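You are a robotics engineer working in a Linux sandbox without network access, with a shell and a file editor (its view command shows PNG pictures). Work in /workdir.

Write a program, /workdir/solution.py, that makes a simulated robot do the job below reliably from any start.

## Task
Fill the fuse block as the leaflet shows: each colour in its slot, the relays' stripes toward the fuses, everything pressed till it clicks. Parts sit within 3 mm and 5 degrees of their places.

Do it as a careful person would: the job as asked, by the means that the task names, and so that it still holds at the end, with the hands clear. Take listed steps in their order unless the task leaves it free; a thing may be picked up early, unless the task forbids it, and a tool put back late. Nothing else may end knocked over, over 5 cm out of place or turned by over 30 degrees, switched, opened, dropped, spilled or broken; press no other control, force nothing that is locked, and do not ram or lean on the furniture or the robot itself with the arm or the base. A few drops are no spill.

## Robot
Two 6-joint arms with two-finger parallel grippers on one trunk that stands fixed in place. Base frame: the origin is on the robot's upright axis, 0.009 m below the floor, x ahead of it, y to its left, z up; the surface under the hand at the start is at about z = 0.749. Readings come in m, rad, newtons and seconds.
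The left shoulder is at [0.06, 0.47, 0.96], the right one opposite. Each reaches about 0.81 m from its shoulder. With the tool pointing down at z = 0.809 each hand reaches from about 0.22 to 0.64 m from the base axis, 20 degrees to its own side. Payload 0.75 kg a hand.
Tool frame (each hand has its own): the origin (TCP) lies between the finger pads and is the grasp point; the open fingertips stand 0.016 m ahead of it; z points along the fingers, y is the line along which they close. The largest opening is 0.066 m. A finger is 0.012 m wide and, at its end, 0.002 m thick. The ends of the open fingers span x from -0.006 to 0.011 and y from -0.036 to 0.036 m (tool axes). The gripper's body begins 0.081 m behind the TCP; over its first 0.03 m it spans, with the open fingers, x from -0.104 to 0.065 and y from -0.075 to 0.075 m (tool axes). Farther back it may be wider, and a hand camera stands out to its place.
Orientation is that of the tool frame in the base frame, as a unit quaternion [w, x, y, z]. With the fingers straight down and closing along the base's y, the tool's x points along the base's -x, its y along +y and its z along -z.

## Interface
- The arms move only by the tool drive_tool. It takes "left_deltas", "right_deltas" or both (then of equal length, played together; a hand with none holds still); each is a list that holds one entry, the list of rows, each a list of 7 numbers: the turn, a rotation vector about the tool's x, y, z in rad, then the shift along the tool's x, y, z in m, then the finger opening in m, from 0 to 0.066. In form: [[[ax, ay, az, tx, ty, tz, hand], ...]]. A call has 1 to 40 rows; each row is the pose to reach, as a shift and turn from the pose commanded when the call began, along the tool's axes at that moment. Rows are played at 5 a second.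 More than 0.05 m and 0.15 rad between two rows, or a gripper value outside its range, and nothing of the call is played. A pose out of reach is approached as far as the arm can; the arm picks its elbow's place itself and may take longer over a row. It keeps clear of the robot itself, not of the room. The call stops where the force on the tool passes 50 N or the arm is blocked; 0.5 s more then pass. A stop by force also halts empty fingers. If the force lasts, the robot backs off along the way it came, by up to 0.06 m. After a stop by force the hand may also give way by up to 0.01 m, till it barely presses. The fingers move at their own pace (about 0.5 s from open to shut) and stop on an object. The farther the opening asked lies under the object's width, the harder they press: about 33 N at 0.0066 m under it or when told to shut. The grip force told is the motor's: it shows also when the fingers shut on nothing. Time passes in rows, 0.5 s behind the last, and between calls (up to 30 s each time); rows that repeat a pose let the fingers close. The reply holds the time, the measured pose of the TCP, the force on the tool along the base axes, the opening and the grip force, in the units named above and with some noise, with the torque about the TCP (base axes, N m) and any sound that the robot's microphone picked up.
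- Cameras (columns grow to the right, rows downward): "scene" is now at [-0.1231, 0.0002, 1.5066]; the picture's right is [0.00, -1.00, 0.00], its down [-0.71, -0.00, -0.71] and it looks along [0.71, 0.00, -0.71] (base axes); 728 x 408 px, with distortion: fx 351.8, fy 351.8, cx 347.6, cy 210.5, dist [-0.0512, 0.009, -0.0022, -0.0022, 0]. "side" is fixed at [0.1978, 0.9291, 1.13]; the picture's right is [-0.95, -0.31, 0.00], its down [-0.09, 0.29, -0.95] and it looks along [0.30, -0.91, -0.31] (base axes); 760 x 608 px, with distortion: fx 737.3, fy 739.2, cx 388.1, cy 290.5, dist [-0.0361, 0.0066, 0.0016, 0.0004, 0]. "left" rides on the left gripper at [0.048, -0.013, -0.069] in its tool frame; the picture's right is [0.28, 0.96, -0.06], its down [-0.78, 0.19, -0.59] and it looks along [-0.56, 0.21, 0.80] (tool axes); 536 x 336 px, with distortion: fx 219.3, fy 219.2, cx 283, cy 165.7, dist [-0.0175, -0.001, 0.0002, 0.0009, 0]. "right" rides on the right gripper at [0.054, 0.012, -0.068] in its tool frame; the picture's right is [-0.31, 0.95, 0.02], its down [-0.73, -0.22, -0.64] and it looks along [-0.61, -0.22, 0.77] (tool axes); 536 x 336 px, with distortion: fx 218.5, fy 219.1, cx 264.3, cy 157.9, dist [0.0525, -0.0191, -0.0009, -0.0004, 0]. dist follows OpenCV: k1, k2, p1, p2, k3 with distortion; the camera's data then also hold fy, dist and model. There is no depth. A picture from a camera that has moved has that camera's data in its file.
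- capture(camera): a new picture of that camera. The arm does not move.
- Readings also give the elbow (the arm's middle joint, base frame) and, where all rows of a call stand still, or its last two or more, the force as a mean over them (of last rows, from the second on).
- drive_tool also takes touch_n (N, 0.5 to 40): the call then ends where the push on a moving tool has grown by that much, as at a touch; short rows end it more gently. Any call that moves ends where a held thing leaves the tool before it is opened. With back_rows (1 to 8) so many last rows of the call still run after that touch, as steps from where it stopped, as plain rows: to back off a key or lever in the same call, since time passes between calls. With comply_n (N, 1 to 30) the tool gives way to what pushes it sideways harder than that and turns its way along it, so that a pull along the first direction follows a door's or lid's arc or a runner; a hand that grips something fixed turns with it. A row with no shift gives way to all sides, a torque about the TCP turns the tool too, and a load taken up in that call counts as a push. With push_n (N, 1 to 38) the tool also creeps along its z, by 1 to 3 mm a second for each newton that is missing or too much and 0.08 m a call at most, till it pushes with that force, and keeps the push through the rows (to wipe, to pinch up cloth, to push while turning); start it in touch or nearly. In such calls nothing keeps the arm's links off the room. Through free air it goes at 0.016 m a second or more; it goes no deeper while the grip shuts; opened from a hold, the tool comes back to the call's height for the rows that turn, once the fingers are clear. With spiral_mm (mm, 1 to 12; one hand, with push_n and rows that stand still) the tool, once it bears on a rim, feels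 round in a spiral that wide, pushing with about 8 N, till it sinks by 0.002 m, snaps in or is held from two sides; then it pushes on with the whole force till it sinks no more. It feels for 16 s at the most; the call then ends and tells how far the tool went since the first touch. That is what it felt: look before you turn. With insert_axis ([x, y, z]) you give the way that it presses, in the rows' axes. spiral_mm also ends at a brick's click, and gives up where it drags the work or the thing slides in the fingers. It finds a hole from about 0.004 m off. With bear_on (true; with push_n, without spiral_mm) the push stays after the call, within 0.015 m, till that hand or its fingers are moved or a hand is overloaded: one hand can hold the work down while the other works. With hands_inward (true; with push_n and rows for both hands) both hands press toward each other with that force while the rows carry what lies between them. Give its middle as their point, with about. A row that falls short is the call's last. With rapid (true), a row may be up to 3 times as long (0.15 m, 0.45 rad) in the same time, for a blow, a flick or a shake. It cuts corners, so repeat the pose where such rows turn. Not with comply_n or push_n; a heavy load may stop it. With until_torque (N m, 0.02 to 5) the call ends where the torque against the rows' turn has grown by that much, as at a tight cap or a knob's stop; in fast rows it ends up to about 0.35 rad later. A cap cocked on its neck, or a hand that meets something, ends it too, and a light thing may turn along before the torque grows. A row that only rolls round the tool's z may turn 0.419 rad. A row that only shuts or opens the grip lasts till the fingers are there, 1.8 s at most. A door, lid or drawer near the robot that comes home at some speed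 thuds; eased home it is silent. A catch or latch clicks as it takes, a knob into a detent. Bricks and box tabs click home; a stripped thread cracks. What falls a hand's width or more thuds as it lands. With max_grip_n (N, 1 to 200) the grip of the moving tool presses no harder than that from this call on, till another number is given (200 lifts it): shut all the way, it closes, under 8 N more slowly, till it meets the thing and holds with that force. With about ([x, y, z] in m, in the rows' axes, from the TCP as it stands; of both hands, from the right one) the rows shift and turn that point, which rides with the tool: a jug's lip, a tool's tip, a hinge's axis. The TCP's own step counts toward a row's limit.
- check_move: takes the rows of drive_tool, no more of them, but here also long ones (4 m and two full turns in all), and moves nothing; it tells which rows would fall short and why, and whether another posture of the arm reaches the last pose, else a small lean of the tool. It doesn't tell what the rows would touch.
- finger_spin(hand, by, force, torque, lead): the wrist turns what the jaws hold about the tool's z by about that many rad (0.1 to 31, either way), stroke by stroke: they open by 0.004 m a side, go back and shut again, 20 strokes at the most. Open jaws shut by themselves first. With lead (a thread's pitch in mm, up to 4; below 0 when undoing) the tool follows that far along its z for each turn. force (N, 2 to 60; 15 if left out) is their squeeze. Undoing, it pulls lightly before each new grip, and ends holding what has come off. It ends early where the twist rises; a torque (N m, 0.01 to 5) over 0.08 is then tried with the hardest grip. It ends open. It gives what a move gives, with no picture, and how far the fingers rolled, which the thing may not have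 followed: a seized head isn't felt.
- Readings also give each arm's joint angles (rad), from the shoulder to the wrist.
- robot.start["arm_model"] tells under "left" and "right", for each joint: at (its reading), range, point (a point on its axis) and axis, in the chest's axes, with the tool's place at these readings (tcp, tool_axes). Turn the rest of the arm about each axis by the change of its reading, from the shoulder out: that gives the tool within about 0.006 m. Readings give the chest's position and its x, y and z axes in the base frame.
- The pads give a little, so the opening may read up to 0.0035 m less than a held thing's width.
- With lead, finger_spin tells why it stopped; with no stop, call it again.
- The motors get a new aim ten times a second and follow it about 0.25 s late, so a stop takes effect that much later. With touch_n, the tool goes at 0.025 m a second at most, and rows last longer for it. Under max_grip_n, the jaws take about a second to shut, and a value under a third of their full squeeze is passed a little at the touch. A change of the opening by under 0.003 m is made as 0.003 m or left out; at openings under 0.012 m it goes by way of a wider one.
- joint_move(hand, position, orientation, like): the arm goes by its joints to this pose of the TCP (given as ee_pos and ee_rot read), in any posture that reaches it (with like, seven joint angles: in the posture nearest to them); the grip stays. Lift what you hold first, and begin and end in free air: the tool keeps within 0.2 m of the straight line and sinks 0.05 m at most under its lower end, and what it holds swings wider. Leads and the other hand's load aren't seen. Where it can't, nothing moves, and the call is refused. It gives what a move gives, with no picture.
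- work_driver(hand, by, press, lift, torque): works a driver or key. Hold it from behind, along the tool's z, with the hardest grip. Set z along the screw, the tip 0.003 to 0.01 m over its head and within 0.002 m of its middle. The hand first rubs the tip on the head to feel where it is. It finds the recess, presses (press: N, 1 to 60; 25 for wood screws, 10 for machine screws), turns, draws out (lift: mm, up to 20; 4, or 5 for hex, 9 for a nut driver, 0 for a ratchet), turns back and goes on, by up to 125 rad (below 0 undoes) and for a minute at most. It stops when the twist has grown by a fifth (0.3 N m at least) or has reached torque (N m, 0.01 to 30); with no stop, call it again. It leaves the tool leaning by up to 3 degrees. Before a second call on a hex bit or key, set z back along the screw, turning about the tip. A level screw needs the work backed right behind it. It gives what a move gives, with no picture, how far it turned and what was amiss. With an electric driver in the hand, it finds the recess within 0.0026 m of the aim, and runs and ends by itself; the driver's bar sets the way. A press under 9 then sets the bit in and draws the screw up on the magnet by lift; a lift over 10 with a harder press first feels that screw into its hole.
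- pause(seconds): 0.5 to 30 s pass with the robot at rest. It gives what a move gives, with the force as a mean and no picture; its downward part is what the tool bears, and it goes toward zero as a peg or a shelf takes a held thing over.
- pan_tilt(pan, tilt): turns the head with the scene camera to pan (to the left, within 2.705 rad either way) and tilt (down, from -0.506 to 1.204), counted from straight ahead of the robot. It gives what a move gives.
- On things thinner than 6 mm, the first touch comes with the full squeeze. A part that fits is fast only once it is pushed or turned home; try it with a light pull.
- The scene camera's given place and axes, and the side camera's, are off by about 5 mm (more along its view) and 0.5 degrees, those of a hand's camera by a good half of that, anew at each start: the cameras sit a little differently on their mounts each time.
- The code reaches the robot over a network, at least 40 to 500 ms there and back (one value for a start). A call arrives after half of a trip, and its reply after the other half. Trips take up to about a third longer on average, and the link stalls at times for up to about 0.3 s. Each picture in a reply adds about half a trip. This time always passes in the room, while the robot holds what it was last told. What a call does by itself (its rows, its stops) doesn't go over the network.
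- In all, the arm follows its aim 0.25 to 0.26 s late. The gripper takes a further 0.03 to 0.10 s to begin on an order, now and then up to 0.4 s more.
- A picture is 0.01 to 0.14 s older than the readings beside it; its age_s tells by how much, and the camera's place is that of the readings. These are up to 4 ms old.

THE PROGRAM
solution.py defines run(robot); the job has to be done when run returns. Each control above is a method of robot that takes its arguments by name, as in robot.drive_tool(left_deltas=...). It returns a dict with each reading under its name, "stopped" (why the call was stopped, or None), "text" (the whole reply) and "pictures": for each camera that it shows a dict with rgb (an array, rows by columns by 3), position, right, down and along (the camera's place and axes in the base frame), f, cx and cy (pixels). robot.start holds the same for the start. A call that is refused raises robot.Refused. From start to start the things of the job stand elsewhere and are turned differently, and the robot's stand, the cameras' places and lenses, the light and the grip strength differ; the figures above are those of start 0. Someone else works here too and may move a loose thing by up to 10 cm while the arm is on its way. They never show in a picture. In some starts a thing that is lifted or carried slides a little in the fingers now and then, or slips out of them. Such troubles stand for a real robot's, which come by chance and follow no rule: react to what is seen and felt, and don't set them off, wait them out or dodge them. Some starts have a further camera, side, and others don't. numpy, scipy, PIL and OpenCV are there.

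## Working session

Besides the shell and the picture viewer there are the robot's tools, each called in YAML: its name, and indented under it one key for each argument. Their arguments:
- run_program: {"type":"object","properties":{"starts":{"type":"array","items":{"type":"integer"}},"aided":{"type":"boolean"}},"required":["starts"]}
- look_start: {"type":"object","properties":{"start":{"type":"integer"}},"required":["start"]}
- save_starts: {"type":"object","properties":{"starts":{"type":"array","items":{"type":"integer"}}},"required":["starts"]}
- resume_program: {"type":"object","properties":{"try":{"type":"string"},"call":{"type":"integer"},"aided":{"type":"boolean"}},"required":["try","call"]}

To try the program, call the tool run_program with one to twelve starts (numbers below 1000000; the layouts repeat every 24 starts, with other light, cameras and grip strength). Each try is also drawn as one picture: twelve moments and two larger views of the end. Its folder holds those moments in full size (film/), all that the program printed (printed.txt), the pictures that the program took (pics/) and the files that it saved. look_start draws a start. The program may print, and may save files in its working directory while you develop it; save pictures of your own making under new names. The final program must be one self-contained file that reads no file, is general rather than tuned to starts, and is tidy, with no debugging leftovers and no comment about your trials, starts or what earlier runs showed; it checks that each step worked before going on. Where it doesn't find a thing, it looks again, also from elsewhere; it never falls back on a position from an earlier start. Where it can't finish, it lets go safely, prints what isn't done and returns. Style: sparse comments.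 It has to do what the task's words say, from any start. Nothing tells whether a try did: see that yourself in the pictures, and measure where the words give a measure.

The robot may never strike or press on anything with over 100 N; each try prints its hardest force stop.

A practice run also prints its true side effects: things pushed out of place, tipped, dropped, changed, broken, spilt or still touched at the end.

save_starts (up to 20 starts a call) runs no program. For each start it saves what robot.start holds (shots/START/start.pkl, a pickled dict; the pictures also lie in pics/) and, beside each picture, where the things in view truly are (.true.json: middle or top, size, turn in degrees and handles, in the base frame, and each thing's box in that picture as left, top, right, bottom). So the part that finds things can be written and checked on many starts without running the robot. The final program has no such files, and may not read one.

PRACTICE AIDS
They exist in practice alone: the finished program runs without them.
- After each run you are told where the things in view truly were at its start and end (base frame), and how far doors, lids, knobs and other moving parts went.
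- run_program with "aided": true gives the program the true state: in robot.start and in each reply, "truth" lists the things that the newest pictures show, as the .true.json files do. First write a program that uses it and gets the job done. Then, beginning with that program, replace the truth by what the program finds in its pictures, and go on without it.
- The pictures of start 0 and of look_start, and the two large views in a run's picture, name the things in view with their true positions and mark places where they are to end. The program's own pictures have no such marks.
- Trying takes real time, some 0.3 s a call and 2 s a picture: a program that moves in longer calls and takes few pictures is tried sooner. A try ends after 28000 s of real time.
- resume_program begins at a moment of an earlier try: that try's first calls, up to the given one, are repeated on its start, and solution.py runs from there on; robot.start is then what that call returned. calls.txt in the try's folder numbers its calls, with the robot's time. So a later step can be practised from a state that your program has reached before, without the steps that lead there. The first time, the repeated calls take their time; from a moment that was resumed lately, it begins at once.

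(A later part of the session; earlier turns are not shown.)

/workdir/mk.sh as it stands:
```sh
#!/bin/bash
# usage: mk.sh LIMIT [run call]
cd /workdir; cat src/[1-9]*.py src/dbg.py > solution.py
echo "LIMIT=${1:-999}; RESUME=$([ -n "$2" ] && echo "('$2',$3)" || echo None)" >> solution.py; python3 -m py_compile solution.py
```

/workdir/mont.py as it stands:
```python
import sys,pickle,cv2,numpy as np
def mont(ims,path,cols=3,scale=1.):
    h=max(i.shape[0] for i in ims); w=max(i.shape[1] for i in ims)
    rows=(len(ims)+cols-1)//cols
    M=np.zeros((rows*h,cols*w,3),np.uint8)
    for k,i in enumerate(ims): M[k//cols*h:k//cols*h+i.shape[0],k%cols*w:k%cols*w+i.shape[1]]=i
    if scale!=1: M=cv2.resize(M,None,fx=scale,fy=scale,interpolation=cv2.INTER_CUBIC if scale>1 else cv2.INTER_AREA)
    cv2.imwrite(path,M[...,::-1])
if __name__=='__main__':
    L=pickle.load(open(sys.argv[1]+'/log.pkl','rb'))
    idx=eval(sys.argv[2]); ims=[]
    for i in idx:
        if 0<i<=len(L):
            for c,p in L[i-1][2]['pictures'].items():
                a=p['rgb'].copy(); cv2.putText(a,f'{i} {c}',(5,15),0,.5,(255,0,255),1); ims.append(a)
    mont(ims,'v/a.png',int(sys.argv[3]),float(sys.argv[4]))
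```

```bash
cd /workdir && cat src/55_parts.py src/60_plan.py
```

```text
# ---------------------------------------------------------------- the loose parts

COLOURS = "red", "orange", "yellow", "green", "blue", "black", "white"
RED, ORANGE, YELLOW, GREEN, BLUE, BLACK, WHITE, EDGY = range(8)
PART_HUES = np.array([4, 30, 55, 132, 218])
HUES = np.array([(-2, 17), (27, 11), (54, 15), (132, 32), (218, 24)])


def tints(hue):
    """How well hues match each of the bright colours."""
    return ramp(HUES[:, 1] - abs((hue[..., None] - HUES[:, 0] + 180) % 360 - 180), -3, 3).astype(np.float32)


def find_paints(rig, view):
    """Maps of where each colour, or else corners, show that the table, the trays and the block don't account for."""
    table, plate, rail, plain, gaudy = range(5)
    labels = np.zeros(view.size, np.uint8)
    bodies = [(apply(T, solid), rail if i else plate) for shape, T in rig.trays for i, solid in enumerate(shape.solids)]
    bodies += [(apply(rig.block(), BLOCK.solids[1]), rail), (apply(rig.block(), BLOCK.solids[0]), plain)]
    sheet = apply(rig.leaflet, LEAFLET.points)
    bodies += [(apply(rig.block(), SEATS[-1] + drum(12, (0, 3))), gaudy), (np.r_[sheet, np.minimum(sheet, [9, 9, rig.table])], gaudy),
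               (grid((0.1, 0.19), np.linspace(-0.62, 0.62, 30), (rig.table, rig.table + 0.06)), gaudy)]
    bodies += [(apply(rig.block() @ T, kind.shape.solids[0]), gaudy) for kind, T in rig.seated.values()]
    for points, label in bodies:
        view.cover(labels, points, value=label)
    may_be = [cv2.dilate(np.uint8(labels == label), np.ones((5, 5))) for label in range(5)]

    hue, saturation, value = cv2.split(view.hsv)
    small, bare = view.hsv[2::4, 2::4], ((labels == table) & (view.hidden == 0) & (abs(hue - 45) < 35) & (value > 0.5))[2::4, 2::4]
    weight = bare + np.float32(1e-4)
    for _ in range(3):
        wood = cv2.GaussianBlur(small * weight[..., None], (0, 0), 10) / cv2.GaussianBlur(weight, (0, 0), 10)[..., None]
        weight = (bare / (1 + norm((small - wood) / [10, 0.08, 0.4]) ** 4) + 1e-4).astype(np.float32)
    wood_hue, wood_saturation, wood_value = cv2.split(cv2.resize(wood, view.size[::-1]))
    shade = 0.3 * np.clip(1 - value / wood_value, 0, 0.5)
    richer = ramp(saturation - wood_saturation - shade + 0.02 * np.clip(abs(hue - wood_hue) - 8, 0, 40), 0.07, 0.2)
    paler = ramp(saturation / (wood_saturation + 0.01), 0.7, 0.45)

    paints = np.zeros(view.size + (8,), np.float32)
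    paints[..., :5] = tints(hue) * (ramp(saturation * np.minimum(1, 2.5 * value), 0.15, 0.35) * np.where(may_be[table], richer, 1))[..., None]
    paints[..., BLUE] *= np.where(may_be[plate], ramp(saturation, 0.5, 0.62), 1)
    neutral = ramp(saturation, 0.27, 0.17) * np.where(may_be[table], paler, 1) * (1 - may_be[rail])
    neutral *= 1 - may_be[plate] * tints(hue)[..., BLUE] * ramp(saturation, 0.08, 0.16)
    paints[..., BLACK] = np.maximum(ramp(value, 0.42, 0.28) * ramp(saturation * value, 0.2, 0.12), neutral * ramp(value, 1.1, 0.8))
    paints[..., WHITE] = neutral * ramp(value, 0.6, 0.9)
    paints[..., BLACK:] *= 1 - may_be[plain][..., None]
    paints[..., :BLACK] *= 1 - (may_be[plain] * ramp(saturation * value, 0.4, 0.25))[..., None]
    corners = sum(cv2.cornerMinEigenVal(layer, 7) for layer in cv2.split(view.lab))
    corners *= cv2.erode(np.uint8((labels == table) & (view.hidden == 0)), np.ones((15, 15)))
    paints[..., EDGY] = 0.5 * cv2.morphologyEx(ramp(corners, 2.5, 8), cv2.MORPH_CLOSE, np.ones((21, 21)))
    view.paints = np.uint8(255 * paints * (1 - (may_be[gaudy] | view.hidden))[..., None])
    del view.lab, view.hsv


def spot_paints(rig, views):
    """Places where the views agree on a part-sized patch of one colour: strength, colour, point."""
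    step, heights = 0.004, rig.table + np.array([5, 14, 24, 34, 58]) * MM
    votes = []
    for z in heights:
        total, weights = 0, 5
        points = ground_points(z, step)
        for view in views:
            pixels = view.project(points)
            weight = view.shows(pixels) * (view.depth(points) > 0.02) / np.clip(norm(points - view.T[:3, 3]), 0.15, 0.35) ** 2
            weight *= in_sight(points, view.T[:3, 3], BLOCK.boxes(rig.block())[:1] + LEAFLET.boxes(rig.leaflet)[:1])
            total, weights = total + sample(view.paints, pixels) * weight[..., None], weights + weight[..., None]
        share = (total / weights / 255).astype(np.float32)
        votes.append(cv2.GaussianBlur(share, (0, 0), 0.006 / step) - cv2.GaussianBlur(share, (0, 0), 0.03 / step))
    votes = np.array(votes)
    peaks = np.argwhere((votes == ndimage.maximum_filter(votes, (7, 9, 9, 1))) & (votes > 0.15))
    return sorted(((votes[k, v, u, c], c, np.r_[AREA[0] + step * np.array([u, v]), heights[k]]) for k, v, u, c in peaks),
                  key=lambda spot: -spot[0])


def pale_places(rig):
    """Points over the trays and the block, against which black and white parts hardly show."""
    trays = [apply(T, grid(range(-75, 76, 25), range(-75, 76, 25), [30]) * MM) for shape, T in rig.trays if shape is TRAYS[1]]
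    return np.concatenate(trays + [apply(rig.block(), grid(range(-125, 126, 25), range(-50, 51, 25), [15]) * MM)])


class Kind:
    """A sort of part. Its frame lies in the middle of its body, z away from the blades."""

    def __init__(self, name, body, blades, alike, same, colours, round_=False):
        self.name, self.colours, self.round = name, colours, round_
        self.body, self.shape = Shape([body], 0.006 - 0.002 * round_), Shape([body] + blades, 0.0022)
        self.half = body.max(0)
        self.travel = -self.shape.corners[:, 2].min() - self.half[2] if blades else STUD_HEIGHT
        self.alike, self.same = pose(alike), pose(same)
        self.core = grid(*[(-0.62, 0, 0.62) if round_ else (-0.8, -0.3, 0.3, 0.8)] * 3) * self.half

    def lean(self, T):
        """How far it is from lying or standing level."""
        up = T[2, :3]
        return np.arccos(min(1, max(*abs(up), norm(up[:2]) * self.round)))

    def agree(self, A, B):
        return np.trace((inv(B) @ A @ self.same)[:, :3, :3], 0, 1, 2).max() > 2.91

    def turns(self):
        """All the ways that the body can lie, coarsely; the square ones come first."""
        angles = grid(np.arange(0, 91, 15), np.arange(0, 180, 180 if self.round else 15), np.arange(0, 360, 10))
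        tilt, roll, yaw = angles[np.argsort((angles[:, :2] % 90 > 0).sum(1), kind="stable")].T * DEG
        turns = rot_z(yaw) @ rot_x(tilt) @ rot_z(roll)
        keys = (turns * [0, 0, 1] if self.round else turns).reshape(-1, 9)
        new, kept = np.ones(len(turns), bool), []
        while new.any():
            kept.append(turns[new.argmax()])
            new &= (keys @ (kept[-1] @ self.alike[:, :3, :3]).reshape(-1, 9).T).max(1) < (0.99 if self.round else 2.975)
        return np.array(kept)


def blade(x, y, along_x, width, z):
    a, b = (width / 2, 0.4) if along_x else (0.4, width / 2)
    return slab((x - a, x + a), (y - b, y + b), z)


HALF_TURNS = rot_z(np.array([0, np.pi]))
ROLLS = np.concatenate([rot_x(flip) @ rot_z(np.arange(0, 180, 15) * DEG) for flip in (0, np.pi)])
FUSE = Kind("fuse", slab(14.6, 4.45, 10.8), [blade(x, 0, True, 8, (-23.5, -10.8)) for x in (-8, 8)],
            np.array([np.eye(3), rot_x(np.pi)]), HALF_TURNS, (RED, ORANGE, YELLOW, GREEN, BLUE))
RELAY = Kind("relay", slab(13.8, 13.8, 12.4),
             [blade(x, y, y > 5, 6.3, (-24.5, -12.5)) for x, y in ((0, 8.7), (-8.3, 1), (8.3, 1), (0, -7.9))]
             + [slab(11, (-12.4, -8.5), (12.72, 12.75))],
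             Rotation.create_group("O").as_matrix(), np.eye(3)[None], (BLACK, WHITE))
CAN = Kind("can", drum(15, (-15.5, 15.5)), [blade(x, 0, False, 6.3, (-27.5, -15.5)) for x in (-5.9, 5.9)],
           ROLLS, HALF_TURNS, (WHITE,), True)
CAP = Kind("cap", drum(11, (-11, 11)), [], np.eye(3)[None], rot_z(np.arange(0, 360, 15) * DEG), (RED,), True)
KINDS = FUSE, RELAY, CAN, CAP
LEVEL, LOOSE = [0.004] * 3 + [0.004, 0.004, 0.2], [0.004] * 3 + [0.2] * 3
SURE = 0.75
STRIPE = grid(np.linspace(-9, 9, 7), [-10.5], [12.5]) * MM


class Part:
    """A loose part as fitted to some views: its pose, its colour and how well they bear it out."""

    def __init__(self, kind, T, share, views, boxes):
        self.kind, self.T, self.share = kind, T, share
        self.failed, self.checked, self.plain = [], False, True
        patches = self.patches(kind.core, views, boxes)
        if kind in (FUSE, CAP):
            top = np.where(abs(T[2, :3]) == abs(T[2, :3]).max(), np.sign(T[2, :3]) * kind.half, kind.core)
            tones = np.array([np.median(np.c_[(h + 80) % 360 - 80, s][s >= np.median(s)], 0) for h, s, _ in self.patches(top, views, boxes)])
            hue, saturation = tones[tones[:, 0].argsort()].T
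            weight = ramp(saturation, 0.35, 0.65) + 0.05 * saturation + 1e-6
            weight *= abs(hue - hue[np.searchsorted(weight.cumsum(), weight.sum() / 2)]) < 15
            self.hue = np.average(hue + np.clip(hue, 0, 50) * (saturation - 0.7) / 2, weights=weight)
            misses = abs(self.hue - PART_HUES)
            self.colour = min(kind.colours, key=lambda colour: misses[colour])
            self.plain = np.diff(np.sort(misses))[0] > 10 and weight.sum() > 0.9
            fills = [np.mean(np.maximum(tints(h)[:, self.colour] * ramp(s, 0.3, 0.65), 0.5 * ramp(s, 0.6, 0.7))) for h, s, _ in patches]
            self.fill = max(ramp(max(fills), 0.1, 0.4), ramp(share, 0.6, 0.8) * (self.colour in (ORANGE, YELLOW)))
        else:
            _, saturation, value = np.concatenate(patches, 1)
            self.colour = BLACK if kind is RELAY and np.percentile(value, 25) < 0.78 else WHITE
            self.value = np.percentile(value, [25, 50, 75])
            self.fill = ramp(np.mean(ramp(saturation * np.minimum(value, 1), 0.3, 0.15)), 0.3, 0.7)
        self.stripe = self.stripe_evidence(views, boxes) if kind is RELAY else 0
        self.score = share + 0.15 * self.stripe + 0.1 * (kind is CAN) * ramp(share, 0.55, 0.7)
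        self.worth = self.score - 0.5 * (1 - self.fill)

    def patches(self, points, views, boxes):
        """Hue, saturation and brightness at these points, for each view that shows them."""
        points = apply(self.T, points)
        seen = [(view, view.project(points[in_sight(points, view.T[:3, 3], boxes)])) for view in views]
        patches = [sample(view.hsv, pixels, None, cv2.INTER_NEAREST)[view.shows(pixels)] for view, pixels in seen if len(pixels)]
        return [patch.T for patch in patches if len(patch) > 5] or [np.array([[270], [0.35], [1]])]

    def explains(self, point, colour):
        """Whether a patch of colour at a point may be this part's body, blades or shadow."""
        foreign = colour in (RED, GREEN, BLUE) and colour != self.colour
        return not foreign and norm(apply(self.T, self.kind.shape.points) - point).min() < 0.014

    def overlaps(self, other):
        points = apply(inv(self.T) @ other.T, other.kind.core)
        low, high = self.kind.shape.corners.min(0), self.kind.half
        return ((points > low) & (points < high)).all(1).mean() > 0.15

    def stripe_evidence(self, views, boxes):
        """From -1, where the views show no stripe at its place, to 1, where they do."""
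        total, weights = 0, 0.5
        for view in views:
            points = apply(self.T, np.r_[STRIPE, STRIPE * [1, -1, 1]])
            pixels = view.project(points)
            weight = ramp(unit(view.T[:3, 3] - points[3]) @ self.T[:3, 2], 0.15, 0.5)
            weight *= np.mean(view.shows(pixels) & in_sight(points, view.T[:3, 3], boxes)) ** 2
            on, off = sample(view.lab, pixels)[:, 1].reshape(2, -1)
            total += weight * (2 * ramp(np.percentile(on, 25) - np.percentile(off, 75), 1, 8) - 1)
            weights += weight
        return total / weights


def fit_part(rig, kind, views, point, colour=None, reach=0.016, known=None):
    """The likeliest part of a kind near a point, or None."""
    boxes = rig.fixtures()
    shifts = grid(*[np.arange(-reach, reach + MM, 0.002)] * 3)[::2]
    ball = (point + shifts)[:, None], np.array([kind.half.min()])
    room = rig.clearance(ball, boxes)
    shifts = shifts[(room > -0.006) & (room < 0.014)]
    if not len(shifts):
        return None
    appeal = -norm(shifts) * 5
    for view in views * (colour is not None):
        paint = cv2.GaussianBlur(view.paints[..., colour], (0, 0), 0.006 * view.f[0] / max(view.depth(point), 0.05))
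        appeal += sample(paint, view.project(point + shifts)) / 255 / len(views)
    square, starts = abs(kind.turns[:, 2]).max(1) > 0.999, []
    for turns in (kind.turns[square], kind.turns[~square]):
        poses, near = pose(turns, point), shifts[np.argsort(-appeal)[:90000 // len(turns)]]
        scores = np.concatenate([rate(kind.body, views, chunk, near) for chunk in np.array_split(poses, 8)])
        starts.append(shifted(poses, near[scores.argmax(1)])[np.argsort(-scores.max(1))])

    parts = []
    for spread, starts in ((LEVEL, starts[0][:6]), (LOOSE, np.r_[starts[0][:2], starts[1][:4]])):
        bodies = sorted((refine(kind.body, views, T, spread, boxes=boxes) for T in starts), key=lambda body: -body[1])
        tries = np.concatenate([T @ kind.alike for T, _ in bodies[:3 if kind is FUSE else 1]])
        for T in tries[apply(tries, kind.shape.corners)[..., 2].min(1) > rig.table - 0.009] if bodies[0][1] > 0.33 else ():
            T, share = refine(kind.shape, views, T, spread, boxes=boxes, reaches=(3, 2, 2))
            if spread is LOOSE:
                points = apply(T, kind.shape.points)
                propped = rig.clearance((points, np.zeros(len(points))), boxes, 0) < 0.006
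                share -= 0.1 - 0.085 * propped * ramp(kind.lean(T), 4 * DEG, 8 * DEG)
            parts.append(Part(kind, T, share, views, boxes))
            parts[-1].score += 0.03 * (known is not None and kind.agree(T, known))
    if not parts:
        return None
    best = max(parts, key=lambda part: part.score)
    rivals = [part.score for part in parts if not kind.agree(part.T, best.T)]
    best.margin = best.score - max(rivals, default=0)
    return best


def views_of(rig, views, point, count):
    """A few of the views that show a point well, from sides that differ, cut down to its surroundings."""
    ring = point + grid((-0.016, 0, 0.016), (-0.016, 0, 0.016), [0.004])
    boxes = rig.fixtures()
    places = np.array([view.T[:3, 3] for view in views])
    worth = np.array([np.mean(view.shows(view.project(ring)) & (view.depth(ring) > 0.03)) for view in views]) ** 3
    worth *= in_sight(ring, places[:, None], boxes).mean(1) * [view.f[0] for view in views] / norm(places - point)
    chosen = []
    while len(chosen) < count and worth.max() > 100:
        i = worth.argmax()
        chosen.append(views[i].around(point))
        worth *= ramp(norm(unit(places - point) - unit(places[i] - point)), 0.01, 0.4) ** 0.5
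    return chosen


def find_parts(rig, views, spots, wanted):
    """The known parts and those that the views bear out at these spots, none overlapping a better one."""
    parts, tried = list(rig.parts), []
    for strength, colour, point in spots:
        for kind in KINDS:
            sure = [part for part in parts if part.worth > SURE]
            if (colour not in (*kind.colours, EDGY) or sum(part.kind is kind for part in sure) >= wanted[kind]
                    or any(part.explains(point, colour) for part in sure)
                    or any(other is kind and norm(place - point) < 0.008 for other, place in tried)):
                continue
            tried.append((kind, point))
            shown = views_of(rig, views, point, 4)
            new = fit_part(rig, kind, shown, point, colour if strength and colour != EDGY else None) if len(shown) > 1 else None
            if new and new.worth > 0.5:
                rivals = [part for part in parts if part.overlaps(new) or new.overlaps(part)]
                if all(new.worth > part.worth for part in rivals):
                    parts = [part for part in parts if part not in rivals] + [new]
    return sorted(parts, key=lambda part: -part.worth)


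# ---------------------------------------------------------------- choosing grips and stopovers

PAD = np.array([(x, 0, z) for x, z in grid(np.arange(-9, 10), np.arange(3.5, 16)) if abs(x - 0.5) < 10.6 - 0.32 * z]) * MM
SLANTS = np.array([0, 10, 20, 28, 34, 38, 41, 44, 47, 50, 54, 60, 70, 80, 90, 100, 110, 120, 128, 135, 142, 160, 180])
PLAIN_SLANTS = 0, 20, 38, 44, 50, 70, 90, 110, 135
STOPOVER, AWKWARD, HOPELESS = 4, 12, 30
PICK_GAPS, SEAT_GAP, SEAT_LEAN = (0.006, 0.013), (0.004,), 11 * DEG
# The tool's poses in a part's frame; the plain ones are a few that stand for all.
Grips = collections.namedtuple("Grips", "poses width cost firm plain")
Take = collections.namedtuple("Take", "cost arm approach opening grip width firm askew")


def pinch(frame, face, width, across, along, firm=True, slants=SLANTS):
    """Grips that close along a frame's y on two faces."""
    slants, offsets = np.r_[slants, -slants[1:]], grid(across, [0], along) * MM
    turns = np.concatenate([tool_turn(0, slants * DEG, on_top) for on_top in (True, False)])[:, None]
    poses = pose(turns, offsets - turns @ PAD_MIDDLE).reshape(-1, 4, 4)
    pad = apply(poses, PAD)[..., ::2]
    touch = ramp((face - abs(pad)).min(-1), -0.5 * MM, 0.5 * MM)
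    middle = (pad * touch[..., None]).sum(1) / (touch.sum(1, keepdims=True) + 1e-6)
    cost = 2.5 * (1 - touch.sum(1) / touch.sum(1).max()) + 120 * abs(middle[:, 0]) + 50 * abs(middle[:, 1] + 0.002 * firm)
    plain = np.outer(np.tile(np.isin(abs(slants), PLAIN_SLANTS), 2), np.arange(len(offsets)) == norm(offsets).argmin())
    return Grips(frame @ poses, np.full(len(cost), width), cost + 3 * (not firm), np.full(len(cost), firm), plain.ravel())


@functools.cache
def grips_of(kind):
    """Every way to hold a kind of part: by its sides, or less firmly between its top and the blades' tips."""
    x, y, z = kind.half
    endways, length = pose(rot_x(np.pi / 2), -UP * kind.travel / 2), 2 * z + kind.travel
    if kind is FUSE:
        sets = [pinch(pose(rot_z(np.pi / 2)), (y, z), 2 * x, np.arange(-4, 4.1, 1), (-4, -1, 2, 5)),
                pinch(pose(), (x, z), 2 * y, [0], (-1, 2, 5))]
        sets += [pinch(endways @ pose(rot_y(flip), [side, 0, 0]), (0.004, 0.002), length, (-2, 0, 2), np.arange(1, 5),
                       False, SLANTS[:10]) for side in (-0.007, 0.007) for flip in (0, np.pi)]
    elif kind is RELAY:
        sets = [pinch(pose(rot_z(a)), (x, z), 2 * y, (-8, -4, 0, 4, 8), (-1, 3, 7)) for a in (0, np.pi / 2)]
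    else:
        sets = [pinch(pose(rot_z(a)), (0.003, z), 2 * y, (-3, 0, 3), (0.1 * z / MM, 0.5 * z / MM))
                for a in np.arange(0, 180, 15) * DEG]
    if kind in (RELAY, CAN):
        sets += [pinch(endways @ pose(rot_y(a)), (0.009, 0.009), length, (-3, 0, 3), (-4,), False, SLANTS[:11])
                 for a in np.arange(4) * np.pi / 2]
    return Grips(*map(np.concatenate, zip(*sets)))


def grips_askew(part):
    """Grips from all round, however they meet the faces; they only serve to shift a part as it lies."""
    sets = []
    for yaw in np.arange(0, 180, 7.5) * DEG:
        frame = inv(part.T) @ pose(rot_z(yaw), part.T[:3, 3])
        x, y, z = apply(inv(frame), part.kind.shape.points).T
        y = y[abs(x) < 0.008]
        sets.append(pinch(frame @ pose(p=[0, (y.max() + y.min()) / 2, 0]), (0.008, z.max()), np.ptp(y), (-3, 0, 3),
                          z.max() / MM * np.array([0, 0.3, 0.6]), False, np.arange(0, 58, 4)))
    grips = Grips(*map(np.concatenate, zip(*sets)))
    return grips._replace(cost=grips.cost + 2)


def effort(rig, arm, T, width, boxes, lean, gaps, pushing=False):
    """What it costs to have the tool at these poses, leaning by up to `lean` if it must: costs, poses, openings."""
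    cost, opening = np.full(len(T), np.inf), width + gaps[0]
    T, angle = arm.lean_to_reach(T)
    i = np.flatnonzero((angle <= lean) & (T[:, 2, 2] < -0.5))
    q = arm.solve(T[i])
    slack = np.minimum(arm.slack(q), arm.slack(arm.solve(shifted(T[i], UP * 0.03))))
    i, q, slack = i[slack > 0.01], q[slack > 0.01], slack[slack > 0.01]
    room = 1
    for play in gaps * (len(i) > 0):
        span = np.minimum(width[i] * (1 + np.sin(angle[i])) + play, OPEN)
        room = np.minimum(room, rig.clearance(arm.body(q, span), boxes, rig.table - SUPPORT_GIVE, 0.008))
        price = np.interp(room, [-0.003, 0, 0.003, 0.008], [15, 2.5, 0.2, 0], np.inf) + 150 * (gaps[-1] - play)
        price += 15 * angle[i] + ramp(slack, 0.15, 0.01) + 2.5 * pushing * ramp(arm.strength(q), 35, 10)
        opening[i], cost[i] = np.where(price < cost[i], span, opening[i]), np.minimum(price, cost[i])
    return cost, T, opening


def resting(kind):
    """The turns in which a part can be set down, and the risk of each."""
    sides = {FUSE: (0, 180), RELAY: (0, 90, 180, 270), CAN: range(0, 360, 30), CAP: ()}[kind]
    faces = [(rot_x(np.pi / 2) @ rot_z(roll * DEG), 0) for roll in sides] + [(np.eye(3), 6 * (kind is RELAY))] * (kind in (RELAY, CAP))
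    yaws = np.arange(0, 360, 30 if kind.round else 20) * DEG
    return np.concatenate([rot_z(yaws) @ R for R, _ in faces]), np.repeat([risk for _, risk in faces], len(yaws))


def homes_of(seat):
    return pose(p=SEATS[seat] + UP * SOCKETS[seat].half[2]) @ SOCKETS[seat].same


class Route:
    """The ways into a seat once the earlier ones are filled, straight or by way of a free spot on the table."""

    def __init__(self, rig, seat, earlier=()):
        self.rig, self.kind, self.seat, self.grips = rig, SOCKETS[seat], seat, grips_of(SOCKETS[seat])
        self.homes, self.takes = homes_of(seat), {}
        self.neighbours = [SOCKETS[other].body.boxes(rig.block() @ homes_of(other)[0])[0] for other in earlier]
        self.finish = {arm: self.seating(arm, self.grips).min(0) + self.grips.cost for arm in rig.arms}

    def efforts(self, arm, places, grips, wanted, lean=0.0, gaps=(0.012,), but=None):
        """The cost of each wanted pair of a place of the part and a grip."""
        down = places[:, 2, :3] @ grips.poses[:, :3, 2].T < -0.5
        i, j = np.nonzero(wanted & down)
        cost, boxes = np.full(down.shape, np.inf), self.rig.obstacles(but) + self.neighbours
        for k in np.array_split(np.arange(len(i)), len(i) // 700 + 1):
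            T = places[i[k]] @ grips.poses[j[k]]
            cost[i[k], j[k]] = effort(self.rig, arm, T, grips.width[j[k]], boxes, lean, gaps, gaps is SEAT_GAP)[0]
        return cost

    def seating(self, arm, grips):
        cost = self.efforts(arm, self.rig.block() @ self.homes, grips, grips.firm & (grips.cost < 2.5), SEAT_LEAN, SEAT_GAP)
        return cost + 1.5 * (1 - unit(apply(grips.poses, arm.eye()[:3, 3]))[:, 2])

    def stopovers(self):
        """Poses on the table and what the rest of the way costs from each."""
        rig, grips = self.rig, self.grips
        spots = grid(np.arange(0.27, 0.46, 0.01), np.arange(-0.2, 0.21, 0.01), [rig.table + 0.01])
        room = rig.clearance((spots[:, None], np.zeros(1)), rig.obstacles(), 0, 0.065)
        spot = spots[np.argmax(6 * room - np.max([norm(spots - arm.shoulder) for arm in rig.arms], 0))]
        turns, risk = resting(self.kind)
        places = pose(turns, spot)
        places[:, 2, 3] = rig.table - (turns[:, 2] @ self.kind.shape.corners.T).min(1)
        onward = HOPELESS + np.random.rand(len(places))
        for arm, finish in self.finish.items():
            cost = self.efforts(arm, places, grips, self.promising(places, grips, finish)) + finish
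            onward = np.minimum(onward, cost.min(1))
        moves = np.hstack([(self.efforts(arm, places, grips, grips.plain) + grips.cost / 2)[:, grips.plain] for arm in rig.arms])
        for _ in range(3):
            onward = np.minimum(onward, (moves + (moves.T + onward + risk + STOPOVER).min(1)).min(1))
        return places, onward + risk + STOPOVER

    def promising(self, places, grips, cost):
        """For each place, some of the cheaper grips that keep the fingertips off the table."""
        tips = apply(grips.poses, finger_points(FINGER[:1, 0]))
        fit = (np.einsum("pi,gti->pgt", places[:, 2, :3], tips).min(2) + places[:, 2, 3:] > self.rig.table) & np.isfinite(cost)
        fit &= places[:, 2, :3] @ grips.poses[:, :3, 2].T < -0.6
        return fit & (np.where(fit, cost, np.inf).argsort(1).argsort(1) < 15000 // len(places))

    def stopovers_for(self, part, askew):
        places, onward = self.stopovers
        alike = places[:, 2, :3] @ part.T[2, :3]
        return places, onward + 100 * askew * (alike.max() - alike)

    def best_take(self, part, askew):
        grips = grips_askew(part) if askew else self.grips
        lean, options = (20 if self.kind is RELAY and not askew else 7) * DEG, []
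        takes = {arm: self.efforts(arm, part.T[None], grips, True, lean, PICK_GAPS, part)[0] for arm in self.rig.arms}
        for arm, take in takes.items():
            take += sum(2 * ramp(norm((grips.poses - failed)[:, :3, :3]).max(1), 0.3, 0) for failed in part.failed)
            options.append((take + (np.inf if askew else self.finish[arm]), arm))
        if min(cost.min() for cost, _ in options) > min((take + grips.cost).min() for take in takes.values()) + STOPOVER:
            places, onward = self.stopovers_for(part, askew)
            best = np.argsort(onward)[:60]
            for arm, take in takes.items():
                put = self.efforts(arm, places[best], grips, self.promising(places[best], grips, take + grips.cost))
                options.append(((put + onward[best, None]).min(0) + take + grips.cost, arm))
        cost, arm = min(options, key=lambda option: option[0].min())
        i = cost.argmin()
        _, T, opening = effort(self.rig, arm, part.T @ grips.poses[[i]], grips.width[[i]], self.rig.obstacles(part), lean, PICK_GAPS)
        return Take(cost[i], arm, inv(part.T) @ T[0], opening[0], grips.poses[i], grips.width[i], grips.firm[i], askew)

    def start(self, part):
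        """The best way to take a part."""
        if part not in self.takes:
            takes = [self.best_take(part, False)]
            if takes[0].cost > AWKWARD:
                takes.append(self.best_take(part, True))
            self.takes[part] = min(takes, key=lambda take: take.cost)
        return self.takes[part]

    def hindrance(self, part):
        """The loose part that is most in the way of taking this one, or None."""
        rig, others = self.rig, [other for other in self.rig.parts if other is not part]
        cost, parts, rig.parts = self.start(part).cost, rig.parts, [part]
        take = min((self.best_take(part, askew) for askew in (False, True)), key=lambda take: take.cost)
        rig.parts = parts
        if take.cost + 2 * STOPOVER < cost:
            balls = take.arm.body(take.arm.solve(part.T @ take.approach), take.opening)
            return min(others, key=lambda other: rig.clearance(balls, other.kind.shape.boxes(other.T), 0))
        return None

    def destination(self, hold, seat_allowed):
        """Where a held part goes next: its home in the block's frame, or else a pose on the table."""
        grip = Grips(*(np.array([value]) for value in (inv(hold.T), hold.take.width, 0, hold.take.firm and seat_allowed, True)))
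        seating = self.seating(hold.arm, grip)[:, 0]
        if seating.min() > STOPOVER:
            places, onward = self.stopovers_for(hold.part, hold.take.askew)
            put = self.efforts(hold.arm, shifted(places, UP * 0.002), grip, True, 3 * DEG)[:, 0] + onward
            if put.min() < seating.min():
                return None, places[put.argmin()]
        return self.homes[seating.argmin()] if np.isfinite(seating.min()) else None, None
```

```bash
cd /workdir && ./mk.sh 70 && tail -2 solution.py && cat sm.py && cat fv.py && cat lib.py && free -m && nproc && df -h /workdir | tail -1
```

```text
    print('seated', len(job.rig.seated), 'steps', len(CHECK))
LIMIT=70; RESUME=None
import sys,glob,re
# one line for each step
def steps(d):
    try: t=open(d+'/notes.txt').read()
    except: return []
    return re.split(r'(?m)^(?=\d+ [\d.]+ ====)',t)[1:]
def line(b):
    o=[]; L=b.strip().split('\n'); h=L[0].split(); o.append(f'{h[0]} s{h[4]} {h[6][:3]}-{h[5]}'); press=None
    for l in L[1:]:
        w=l.split()[2:]; r=' '.join(w)
        if not w: continue
        if w[0]!='press' and w[0]!='#' and press: o.append(press); press=None
        if w[0]=='inspect':
            f=re.findall(r' f(\d+)',r); o.append(f"I{w[1][0]}{w[2]}:{w[5][w[5].find('('):] if w[3].split('(')[0]==w[5].split('(')[0] else w[3]+'>'+w[5]}f{f[0] if f else ''}")
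        elif w[0]=='plan' and min(float(x) for x in w[1:-2])>60: o.append('inf')
        elif w[0]=='take': o.append(f'T{w[1]}/{w[3]}/{w[4]}'+(f'/L{w[6]}' if w[6]!='0' else '')+('y' if w[-2]=='8.9' else 'z' if float(w[-2])>33 else ''))
        elif w[0]=='hover' and float(w[1])<.55: o.append('hov'+w[1])
        elif w[0]=='held' and float(w[1])<.5: o.append('held'+w[1]+w[-1])
        elif w[0]=='height': o.append('h%.0f'%float(w[1]))
        elif w[0]=='press': press=f'P{w[1]}@{w[2]}'
        elif w[0]=='block' and w[1]=='0': o.append('b0')
        elif w[0]=='SEATED': o.append('OK')
        elif w[0] in('down','stock','stripes'): o.append(w[0])
        elif w[0].isupper() or w[0]=='tight': o.append(r[:60])
        elif w[0]=='#' and 'snap' not in r: o.append(r[:130])
    return ' '.join(o)
if __name__=='__main__':
  for a in sys.argv[1:]:
    r,_,ss=a.partition('/')
    for d in [f'runs/{int(r):03d}_start{s}' for s in ss.split(',')] if ss else sorted(glob.glob(f'runs/{int(r):03d}_*')):
        S=steps(d); print('##',d,S and S[-1].split('\n')[0])
        for b in S: print(line(b))
# fv.py [-s size] [-f] run:idx,idx-idx ...
exec(open('lib.py').read())
def unfilm(v):
    v=copy.copy(v); v.rgb=cv2.imdecode(v.rgb,1); v.hidden=cv2.imdecode(v.hidden,0); return v
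if __name__=='__main__':
    ims=[]; size=160; full=False; half=.032; bare=False
    for a in sys.argv[1:]:
        if a=='-f': full=True; continue
        if a=='-b': bare=True; continue
        if a[:2]=='-s': size=int(a[2:]); continue
        if a[:2]=='-h': half=float(a[2:]); continue
        r,ix=a.split(':'); r,s=r.split('/'); F=load(f'runs/{int(r):03d}_start{s}/film.pkl')
        for x in ix.split(','):
            x=x.split('-')
            for i in range(int(x[0]),min(len(F),int(x[-1])+1)):
                v,k,T=F[i]; v=unfilm(v)
                if full:
                    im=v.rgb.copy(); bare or draw(im,k.shape,v,T); cv2.putText(im,f'{s}:{i}',(2,12),0,.45,(255,0,255),1); ims.append(im)
                else: ims.append(crop(v,T[:3,3],[] if bare else [(k.shape,T)],size,half,f'{s}:{i}'))
    mont(ims,'v/a.png',min(len(ims),3 if full else 1600//size))
import os; os.environ["OPENBLAS_NUM_THREADS"]="1"
import glob,json,sys
for f in sorted(glob.glob('/workdir/src/[1-9]*.py'))+['/workdir/src/dbg.py']: exec(compile(open(f).read(),f,'exec'))
from mont import mont
S=[0,24,1,25,2,3,4,5,6,7,8,9,34,11,12,13,14,15,16,17,18,19,20,21,22,23]
def truth(s):
    T={}
    for f in glob.glob(f'/workdir/shots/{s}/pics/*.true.json'):
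        for t in json.load(open(f))['things']: T[tuple(t['centre'])]=t
    return list(T.values())
def start(s): return pickle.load(open(f'/workdir/shots/{s}/start.pkl','rb'))
class Fake:
    def __init__(s,n): s.start=start(n) if isinstance(n,int) else n

import os
if os.path.exists('/workdir/v/a.png'): os.remove('/workdir/v/a.png')
RUNS={int(d.split('start')[1]):d for d in sorted(glob.glob('/workdir/runs/01[678]_*'))}
def data(s): return load(RUNS[s]+'/data.pkl')
def prep(s):
    D=data(s); rig=D['rig']
    for v in D['cal']+D['leaf']+D['survey']+[v for t,vs in D['close'] for v in vs]+[D['scene'],D['scene2']]: v.T=rig.camera(v)
    return D,rig
def pmap(f,xs):
    import multiprocessing as mp
    with mp.get_context('fork').Pool(2) as p: return p.map(f,xs,1)
cv2.setNumThreads(0)
def prep2(s):
    D,rig=prep(s); grey={}
    D['all']=D['cal']+D['leaf']+D['survey']+[v for t,vs in D['close'] for v in vs]+[D['scene'],D['scene2']]
    P=apply(rig.block(),grid((-90,-45,0,45,90),(-60,-50,-40,-25,-5,10,40,60),[0])*MM)
    for arm in rig.arms+[None]:
        grey[arm]=np.median([np.median(sample(v.rgb,v.project(P))[v.shows(v.project(P))],0) for v in D['cal']+[D['scene']] if v.arm is arm],0)
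    for v in D['all']: v.grey=grey[v.arm]
    f=f'/workdir/cache/trays{s}.pkl'
    if not os.path.exists(f): pickle.dump([(TRAYS.index(sh),T) for sh,T in find_trays(rig,D['scene'],D['survey'])],open(f,'wb'))
    rig.trays=[(TRAYS[i],T) for i,T in pickle.load(open(f,'rb'))]
    rig.cast=0.
    f=f'/workdir/cache/leaf{s}.pkl'
    if not os.path.exists(f): rig.fit_leaflet(D['survey']+D['leaf']+[D['scene']]); pickle.dump(rig.leaflet,open(f,'wb'))
    rig.leaflet=pickle.load(open(f,'rb'))
    return D,rig
PAL=np.array([(255,0,0),(255,128,0),(255,255,0),(0,255,0),(0,80,255),(200,0,255),(255,255,255)])
def pv(v): return np.clip(v.paints@PAL,0,255).astype(np.uint8)
def check(r,s,n): return Un(io.BytesIO(load(f'/workdir/runs/{r:03d}_start{s}/check.pkl')[n])).load()
               total        used        free      shared  buff/cache   available
Mem:            3984         354        3497          13         362        3630
Swap:              0           0           0
2
/dev/vda        252G  4.3G   77G   6% /
```

run_program:
  starts: [0,1,3,4,5,6]

```text
start 0: the program ran to its end; ended at 1481 s after 899 calls; force stops 0; side effects: none; picture: runs/022_start0/film.png
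truly, at the start (base frame, m): fuse block middle [0.497, 0.038, 0.783], turned -88.0 degrees; cube relay middle [0.457, -0.374, 0.763], turned 73.0 degrees; cube relay middle [0.469, 0.372, 0.777], turned 151.0 degrees; cube relay middle [0.478, 0.318, 0.777], turned 45.0 degrees; cube relay middle [0.377, -0.257, 0.763], turned 149.0 degrees; cube relay middle [0.527, -0.131, 0.763], turned -63.0 degrees; flasher can middle [0.652, -0.326, 0.764], turned 25.0 degrees; blade fuse middle [0.515, 0.453, 0.753], turned 159.0 degrees; blade fuse middle [0.351, 0.414, 0.753], turned 6.0 degrees; blade fuse middle [0.681, 0.342, 0.753], turned 148.0 degrees; blade fuse middle [0.406, 0.209, 0.758], turned 85.0 degrees; blade fuse middle [0.387, 0.043, 0.753], turned -170.0 degrees; blade fuse middle [0.543, 0.214, 0.753], turned 173.0 degrees; blade fuse middle [0.517, -0.293, 0.776], turned -92.0 degrees; blade fuse middle [0.49, -0.285, 0.774], turned 99.0 degrees; blade fuse middle [0.709, 0.283, 0.753], turned 21.0 degrees
truly, at the end (base frame, m): fuse block middle [0.497, 0.038, 0.783], turned -88.0 degrees; cube relay middle [0.533, 0.152, 0.807], turned -88.0 degrees; cube relay middle [0.534, 0.107, 0.807], turned -87.0 degrees; cube relay middle [0.536, 0.062, 0.807], turned -88.0 degrees; cube relay middle [0.537, 0.017, 0.807], turned -88.0 degrees; cube relay middle [0.539, -0.028, 0.807], turned -88.0 degrees; flasher can middle [0.541, -0.073, 0.81], turned -86.0 degrees; blade fuse middle [0.487, 0.151, 0.804], turned 92.0 degrees; blade fuse middle [0.488, 0.106, 0.804], turned 92.0 degrees; blade fuse middle [0.457, -0.031, 0.804], turned 92.0 degrees; blade fuse middle [0.454, 0.059, 0.804], turned 92.0 degrees; blade fuse middle [0.452, 0.104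, 0.804], turned 92.0 degrees; blade fuse middle [0.495, -0.075, 0.804], turned 92.0 degrees; blade fuse middle [0.491, 0.015, 0.804], turned 92.0 degrees; blade fuse middle [0.493, -0.03, 0.804], turned 92.0 degrees; blade fuse middle [0.451, 0.149, 0.804], turned 92.0 degrees
seated 18 steps 29

start 1: the program ran to its end; ended at 1762 s after 1003 calls; force stops 2, the hardest at 94 N; side effects: none; picture: runs/022_start1/film.png
truly, at the start (base frame, m): fuse block middle [0.467, 0.027, 0.767], turned -108.0 degrees; cube relay middle [0.511, -0.395, 0.747], turned -164.0 degrees; cube relay middle [0.511, -0.243, 0.761], turned -80.0 degrees; cube relay middle [0.51, -0.188, 0.761], turned -92.0 degrees; cube relay middle [0.564, -0.387, 0.747], turned 154.0 degrees; cube relay middle [0.625, -0.215, 0.751], turned 28.0 degrees; flasher can middle [0.389, -0.256, 0.748], turned -34.0 degrees; blade fuse middle [0.585, 0.481, 0.737], turned -50.0 degrees; blade fuse middle [0.407, 0.294, 0.737], turned 160.0 degrees; blade fuse middle [0.676, 0.413, 0.737], turned -153.0 degrees; blade fuse middle [0.482, 0.403, 0.737], turned -20.0 degrees; blade fuse middle [0.59, 0.417, 0.737], turned 100.0 degrees; blade fuse middle [0.73, 0.351, 0.737], turned -156.0 degrees; blade fuse middle [0.533, 0.336, 0.76], turned -157.0 degrees; blade fuse middle [0.556, 0.293, 0.76], turned -91.0 degrees; blade fuse middle [0.512, 0.461, 0.737], turned 58.0 degrees
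truly, at the end (base frame, m): fuse block middle [0.467, 0.027, 0.767], turned -108.0 degrees; cube relay middle [0.498, -0.007, 0.791], turned -108.0 degrees; cube relay middle [0.484, -0.05, 0.79], turned -108.0 degrees; cube relay middle [0.512, 0.036, 0.791], turned -108.0 degrees; cube relay middle [0.271, -0.001, 0.747], turned -80.0 degrees; cube relay middle [0.526, 0.079, 0.792], turned -108.0 degrees; flasher can middle [0.471, -0.092, 0.794], turned -109.0 degrees; blade fuse middle [0.497, 0.136, 0.788], turned 72.0 degrees; blade fuse middle [0.483, 0.093, 0.788], turned 72.0 degrees; blade fuse middle [0.407, -0.024, 0.788], turned 72.0 degrees; blade fuse middle [0.462, 0.147, 0.788], turned 72.0 degrees; blade fuse middle [0.449, 0.104, 0.788], turned 72.0 degrees; blade fuse middle [0.427, -0.078, 0.788], turned -108.0 degrees; blade fuse middle [0.455, 0.008, 0.788], turned 72.0 degrees; blade fuse middle [0.441, -0.035, 0.788], turned -108.0 degrees; blade fuse middle [0.435, 0.062, 0.788], turned 72.0 degrees
seated 17 steps 35

start 3: the program ran to its end; ended at 1487 s after 837 calls; force stops 0; side effects: none; picture: runs/022_start3/film.png
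truly, at the start (base frame, m): fuse block middle [0.498, -0.033, 0.769], turned -103.0 degrees; cube relay middle [0.383, -0.375, 0.749], turned 161.0 degrees; cube relay middle [0.501, 0.254, 0.764], turned -85.0 degrees; cube relay middle [0.525, 0.319, 0.764], turned -148.0 degrees; cube relay middle [0.44, 0.308, 0.757], turned 112.0 degrees; cube relay middle [0.663, -0.28, 0.749], turned -37.0 degrees; flasher can middle [0.374, -0.309, 0.75], turned -142.0 degrees; blade fuse middle [0.345, 0.107, 0.739], turned -7.0 degrees; blade fuse middle [0.512, 0.423, 0.739], turned -40.0 degrees; blade fuse middle [0.268, 0.264, 0.739], turned 73.0 degrees; blade fuse middle [0.402, 0.364, 0.739], turned 135.0 degrees; blade fuse middle [0.294, -0.018, 0.739], turned -32.0 degrees; blade fuse middle [0.56, 0.146, 0.739], turned 67.0 degrees; blade fuse middle [0.48, -0.308, 0.762], turned -90.0 degrees; blade fuse middle [0.524, -0.308, 0.762], turned -90.0 degrees; blade fuse middle [0.685, 0.321, 0.739], turned 162.0 degrees
truly, at the end (base frame, m): fuse block middle [0.497, -0.034, 0.769], turned -103.0 degrees; cube relay middle [0.531, -0.065, 0.793], turned -104.0 degrees; cube relay middle [0.552, 0.023, 0.793], turned -103.0 degrees; cube relay middle [0.562, 0.067, 0.793], turned -103.0 degrees; cube relay middle [0.541, -0.021, 0.793], turned -103.0 degrees; cube relay middle [0.521, -0.108, 0.793], turned -104.0 degrees; flasher can middle [0.51, -0.152, 0.796], turned -103.0 degrees; blade fuse middle [0.517, 0.078, 0.791], turned 77.0 degrees; blade fuse middle [0.507, 0.034, 0.79], turned 77.0 degrees; blade fuse middle [0.497, -0.01, 0.79], turned 77.0 degrees; blade fuse middle [0.462, -0.002, 0.79], turned 77.0 degrees; blade fuse middle [0.472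, 0.042, 0.79], turned 77.0 degrees; blade fuse middle [0.466, -0.142, 0.79], turned 77.0 degrees; blade fuse middle [0.486, -0.054, 0.79], turned 77.0 degrees; blade fuse middle [0.476, -0.098, 0.79], turned -103.0 degrees; blade fuse middle [0.482, 0.086, 0.791], turned 77.0 degrees
seated 18 steps 29

start 4: the program ran to its end; ended at 1074 s after 671 calls; force stops 0; side effects: none; picture: runs/022_start4/film.png
truly, at the start (base frame, m): fuse block middle [0.521, -0.037, 0.783], turned -104.0 degrees; cube relay middle [0.497, -0.466, 0.763], turned 21.0 degrees; cube relay middle [0.472, -0.321, 0.777], turned 72.0 degrees; cube relay middle [0.456, -0.243, 0.777], turned -91.0 degrees; cube relay middle [0.592, -0.385, 0.763], turned 74.0 degrees; cube relay middle [0.597, -0.332, 0.763], turned 22.0 degrees; flasher can middle [0.436, -0.426, 0.764], turned 95.0 degrees; blade fuse middle [0.307, 0.067, 0.753], turned 13.0 degrees; blade fuse middle [0.697, 0.398, 0.753], turned 13.0 degrees; blade fuse middle [0.63, 0.111, 0.756], turned 51.0 degrees; blade fuse middle [0.394, 0.243, 0.753], turned -88.0 degrees; blade fuse middle [0.456, 0.363, 0.753], turned 13.0 degrees; blade fuse middle [0.402, -0.016, 0.753], turned -113.0 degrees; blade fuse middle [0.54, 0.228, 0.776], turned -106.0 degrees; blade fuse middle [0.582, 0.216, 0.776], turned -106.0 degrees; blade fuse middle [0.519, 0.426, 0.753], turned -140.0 degrees
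truly, at the end (base frame, m): fuse block middle [0.52, -0.037, 0.783], turned -104.0 degrees; cube relay middle [0.553, -0.069, 0.806], turned -104.0 degrees; cube relay middle [0.542, -0.112, 0.807], turned -104.0 degrees; cube relay middle [0.587, 0.062, 0.806], turned -104.0 degrees; cube relay middle [0.564, -0.025, 0.807], turned -105.0 degrees; cube relay middle [0.576, 0.019, 0.808], turned -104.0 degrees; flasher can middle [0.531, -0.156, 0.81], turned -103.0 degrees; blade fuse middle [0.474, -0.049, 0.804], turned 76.0 degrees; blade fuse middle [0.531, 0.03, 0.804], turned 76.0 degrees; blade fuse middle [0.463, -0.092, 0.804], turned 76.0 degrees; blade fuse middle [0.485, -0.004, 0.804], turned 76.0 degrees; blade fuse middle [0.498, -0.101, 0.804], turned 76.0 degrees; blade fuse middle [0.486, -0.145, 0.804], turned 76.0 degrees; blade fuse middle [0.507, 0.083, 0.804], turned -104.0 degrees; blade fuse middle [0.496, 0.039, 0.804], turned -104.0 degrees; blade fuse middle [0.509, -0.057, 0.804], turned 76.0 degrees
seated 18 steps 25

start 5: the program ran to its end; ended at 1857 s after 946 calls; force stops 0; side effects: none; picture: runs/022_start5/film.png
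truly, at the start (base frame, m): fuse block middle [0.535, 0.014, 0.77], turned -85.0 degrees; cube relay middle [0.668, -0.321, 0.75], turned -107.0 degrees; cube relay middle [0.53, -0.219, 0.764], turned -102.0 degrees; cube relay middle [0.528, -0.274, 0.764], turned -132.0 degrees; cube relay middle [0.461, -0.328, 0.758], turned -13.0 degrees; cube relay middle [0.402, -0.292, 0.75], turned -113.0 degrees; flasher can middle [0.595, -0.411, 0.751], turned 131.0 degrees; blade fuse middle [0.488, 0.392, 0.74], turned -83.0 degrees; blade fuse middle [0.682, 0.309, 0.74], turned -152.0 degrees; blade fuse middle [0.346, 0.358, 0.74], turned 36.0 degrees; blade fuse middle [0.312, 0.006, 0.74], turned 101.0 degrees; blade fuse middle [0.617, 0.206, 0.744], turned -159.0 degrees; blade fuse middle [0.525, 0.374, 0.744], turned -101.0 degrees; blade fuse middle [0.494, 0.294, 0.754], turned -80.0 degrees; blade fuse middle [0.519, 0.272, 0.763], turned -82.0 degrees; blade fuse middle [0.644, 0.421, 0.74], turned -170.0 degrees
truly, at the end (base frame, m): fuse block middle [0.535, 0.014, 0.77], turned -85.0 degrees; cube relay middle [0.564, 0.13, 0.794], turned -85.0 degrees; cube relay middle [0.569, 0.085, 0.794], turned -85.0 degrees; cube relay middle [0.573, 0.04, 0.794], turned -85.0 degrees; cube relay middle [0.577, -0.005, 0.794], turned -85.0 degrees; cube relay middle [0.581, -0.05, 0.794], turned -85.0 degrees; flasher can middle [0.586, -0.094, 0.797], turned -85.0 degrees; blade fuse middle [0.495, -0.012, 0.791], turned 95.0 degrees; blade fuse middle [0.523, 0.081, 0.791], turned 95.0 degrees; blade fuse middle [0.527, 0.036, 0.791], turned 95.0 degrees; blade fuse middle [0.483, 0.122, 0.791], turned 95.0 degrees; blade fuse middle [0.536, -0.054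, 0.792], turned 95.0 degrees; blade fuse middle [0.54, -0.099, 0.791], turned 95.0 degrees; blade fuse middle [0.491, 0.032, 0.791], turned -85.0 degrees; blade fuse middle [0.487, 0.077, 0.791], turned 95.0 degrees; blade fuse middle [0.531, -0.009, 0.791], turned 95.0 degrees
seated 18 steps 35

start 6: the program ran to its end; ended at 1910 s after 935 calls; force stops 0; side effects: none; picture: runs/022_start6/film.png
truly, at the start (base frame, m): fuse block middle [0.538, -0.082, 0.773], turned -90.0 degrees; cube relay middle [0.417, -0.378, 0.761], turned 175.0 degrees; cube relay middle [0.518, -0.291, 0.767], turned -44.0 degrees; cube relay middle [0.509, -0.345, 0.767], turned 119.0 degrees; cube relay middle [0.414, -0.3, 0.758], turned 151.0 degrees; cube relay middle [0.379, -0.249, 0.753], turned 73.0 degrees; flasher can middle [0.622, -0.354, 0.754], turned -23.0 degrees; blade fuse middle [0.593, 0.293, 0.747], turned 67.0 degrees; blade fuse middle [0.561, 0.34, 0.743], turned 2.0 degrees; blade fuse middle [0.499, 0.166, 0.764], turned 94.0 degrees; blade fuse middle [0.694, 0.279, 0.743], turned -152.0 degrees; blade fuse middle [0.373, 0.311, 0.743], turned 89.0 degrees; blade fuse middle [0.558, 0.099, 0.748], turned 69.0 degrees; blade fuse middle [0.53, 0.197, 0.766], turned -94.0 degrees; blade fuse middle [0.573, 0.194, 0.766], turned -94.0 degrees; blade fuse middle [0.402, 0.137, 0.743], turned -15.0 degrees
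truly, at the end (base frame, m): fuse block middle [0.538, -0.082, 0.773], turned -90.0 degrees; cube relay middle [0.355, 0.0, 0.753], turned -180.0 degrees; cube relay middle [0.579, -0.015, 0.797], turned -90.0 degrees; cube relay middle [0.578, -0.06, 0.797], turned -90.0 degrees; cube relay middle [0.578, -0.105, 0.797], turned -90.0 degrees; cube relay middle [0.578, -0.15, 0.797], turned -92.0 degrees; flasher can middle [0.578, -0.195, 0.8], turned 89.0 degrees; blade fuse middle [0.257, 0.0, 0.743], turned 60.0 degrees; blade fuse middle [0.533, -0.014, 0.794], turned 90.0 degrees; blade fuse middle [0.495, 0.167, 0.764], turned 92.0 degrees; blade fuse middle [0.497, 0.031, 0.794], turned 90.0 degrees; blade fuse middle [0.532, -0.15, 0.794], turned 90.0 degrees; blade fuse middle [0.532, -0.195, 0.794], turned 90.0 degrees; blade fuse middle [0.496, -0.059, 0.794], turned -90.0 degrees; blade fuse middle [0.497, -0.015, 0.794], turned -90.0 degrees; blade fuse middle [0.532, -0.105, 0.794], turned 90.0 degrees
seated 14 steps 34
```

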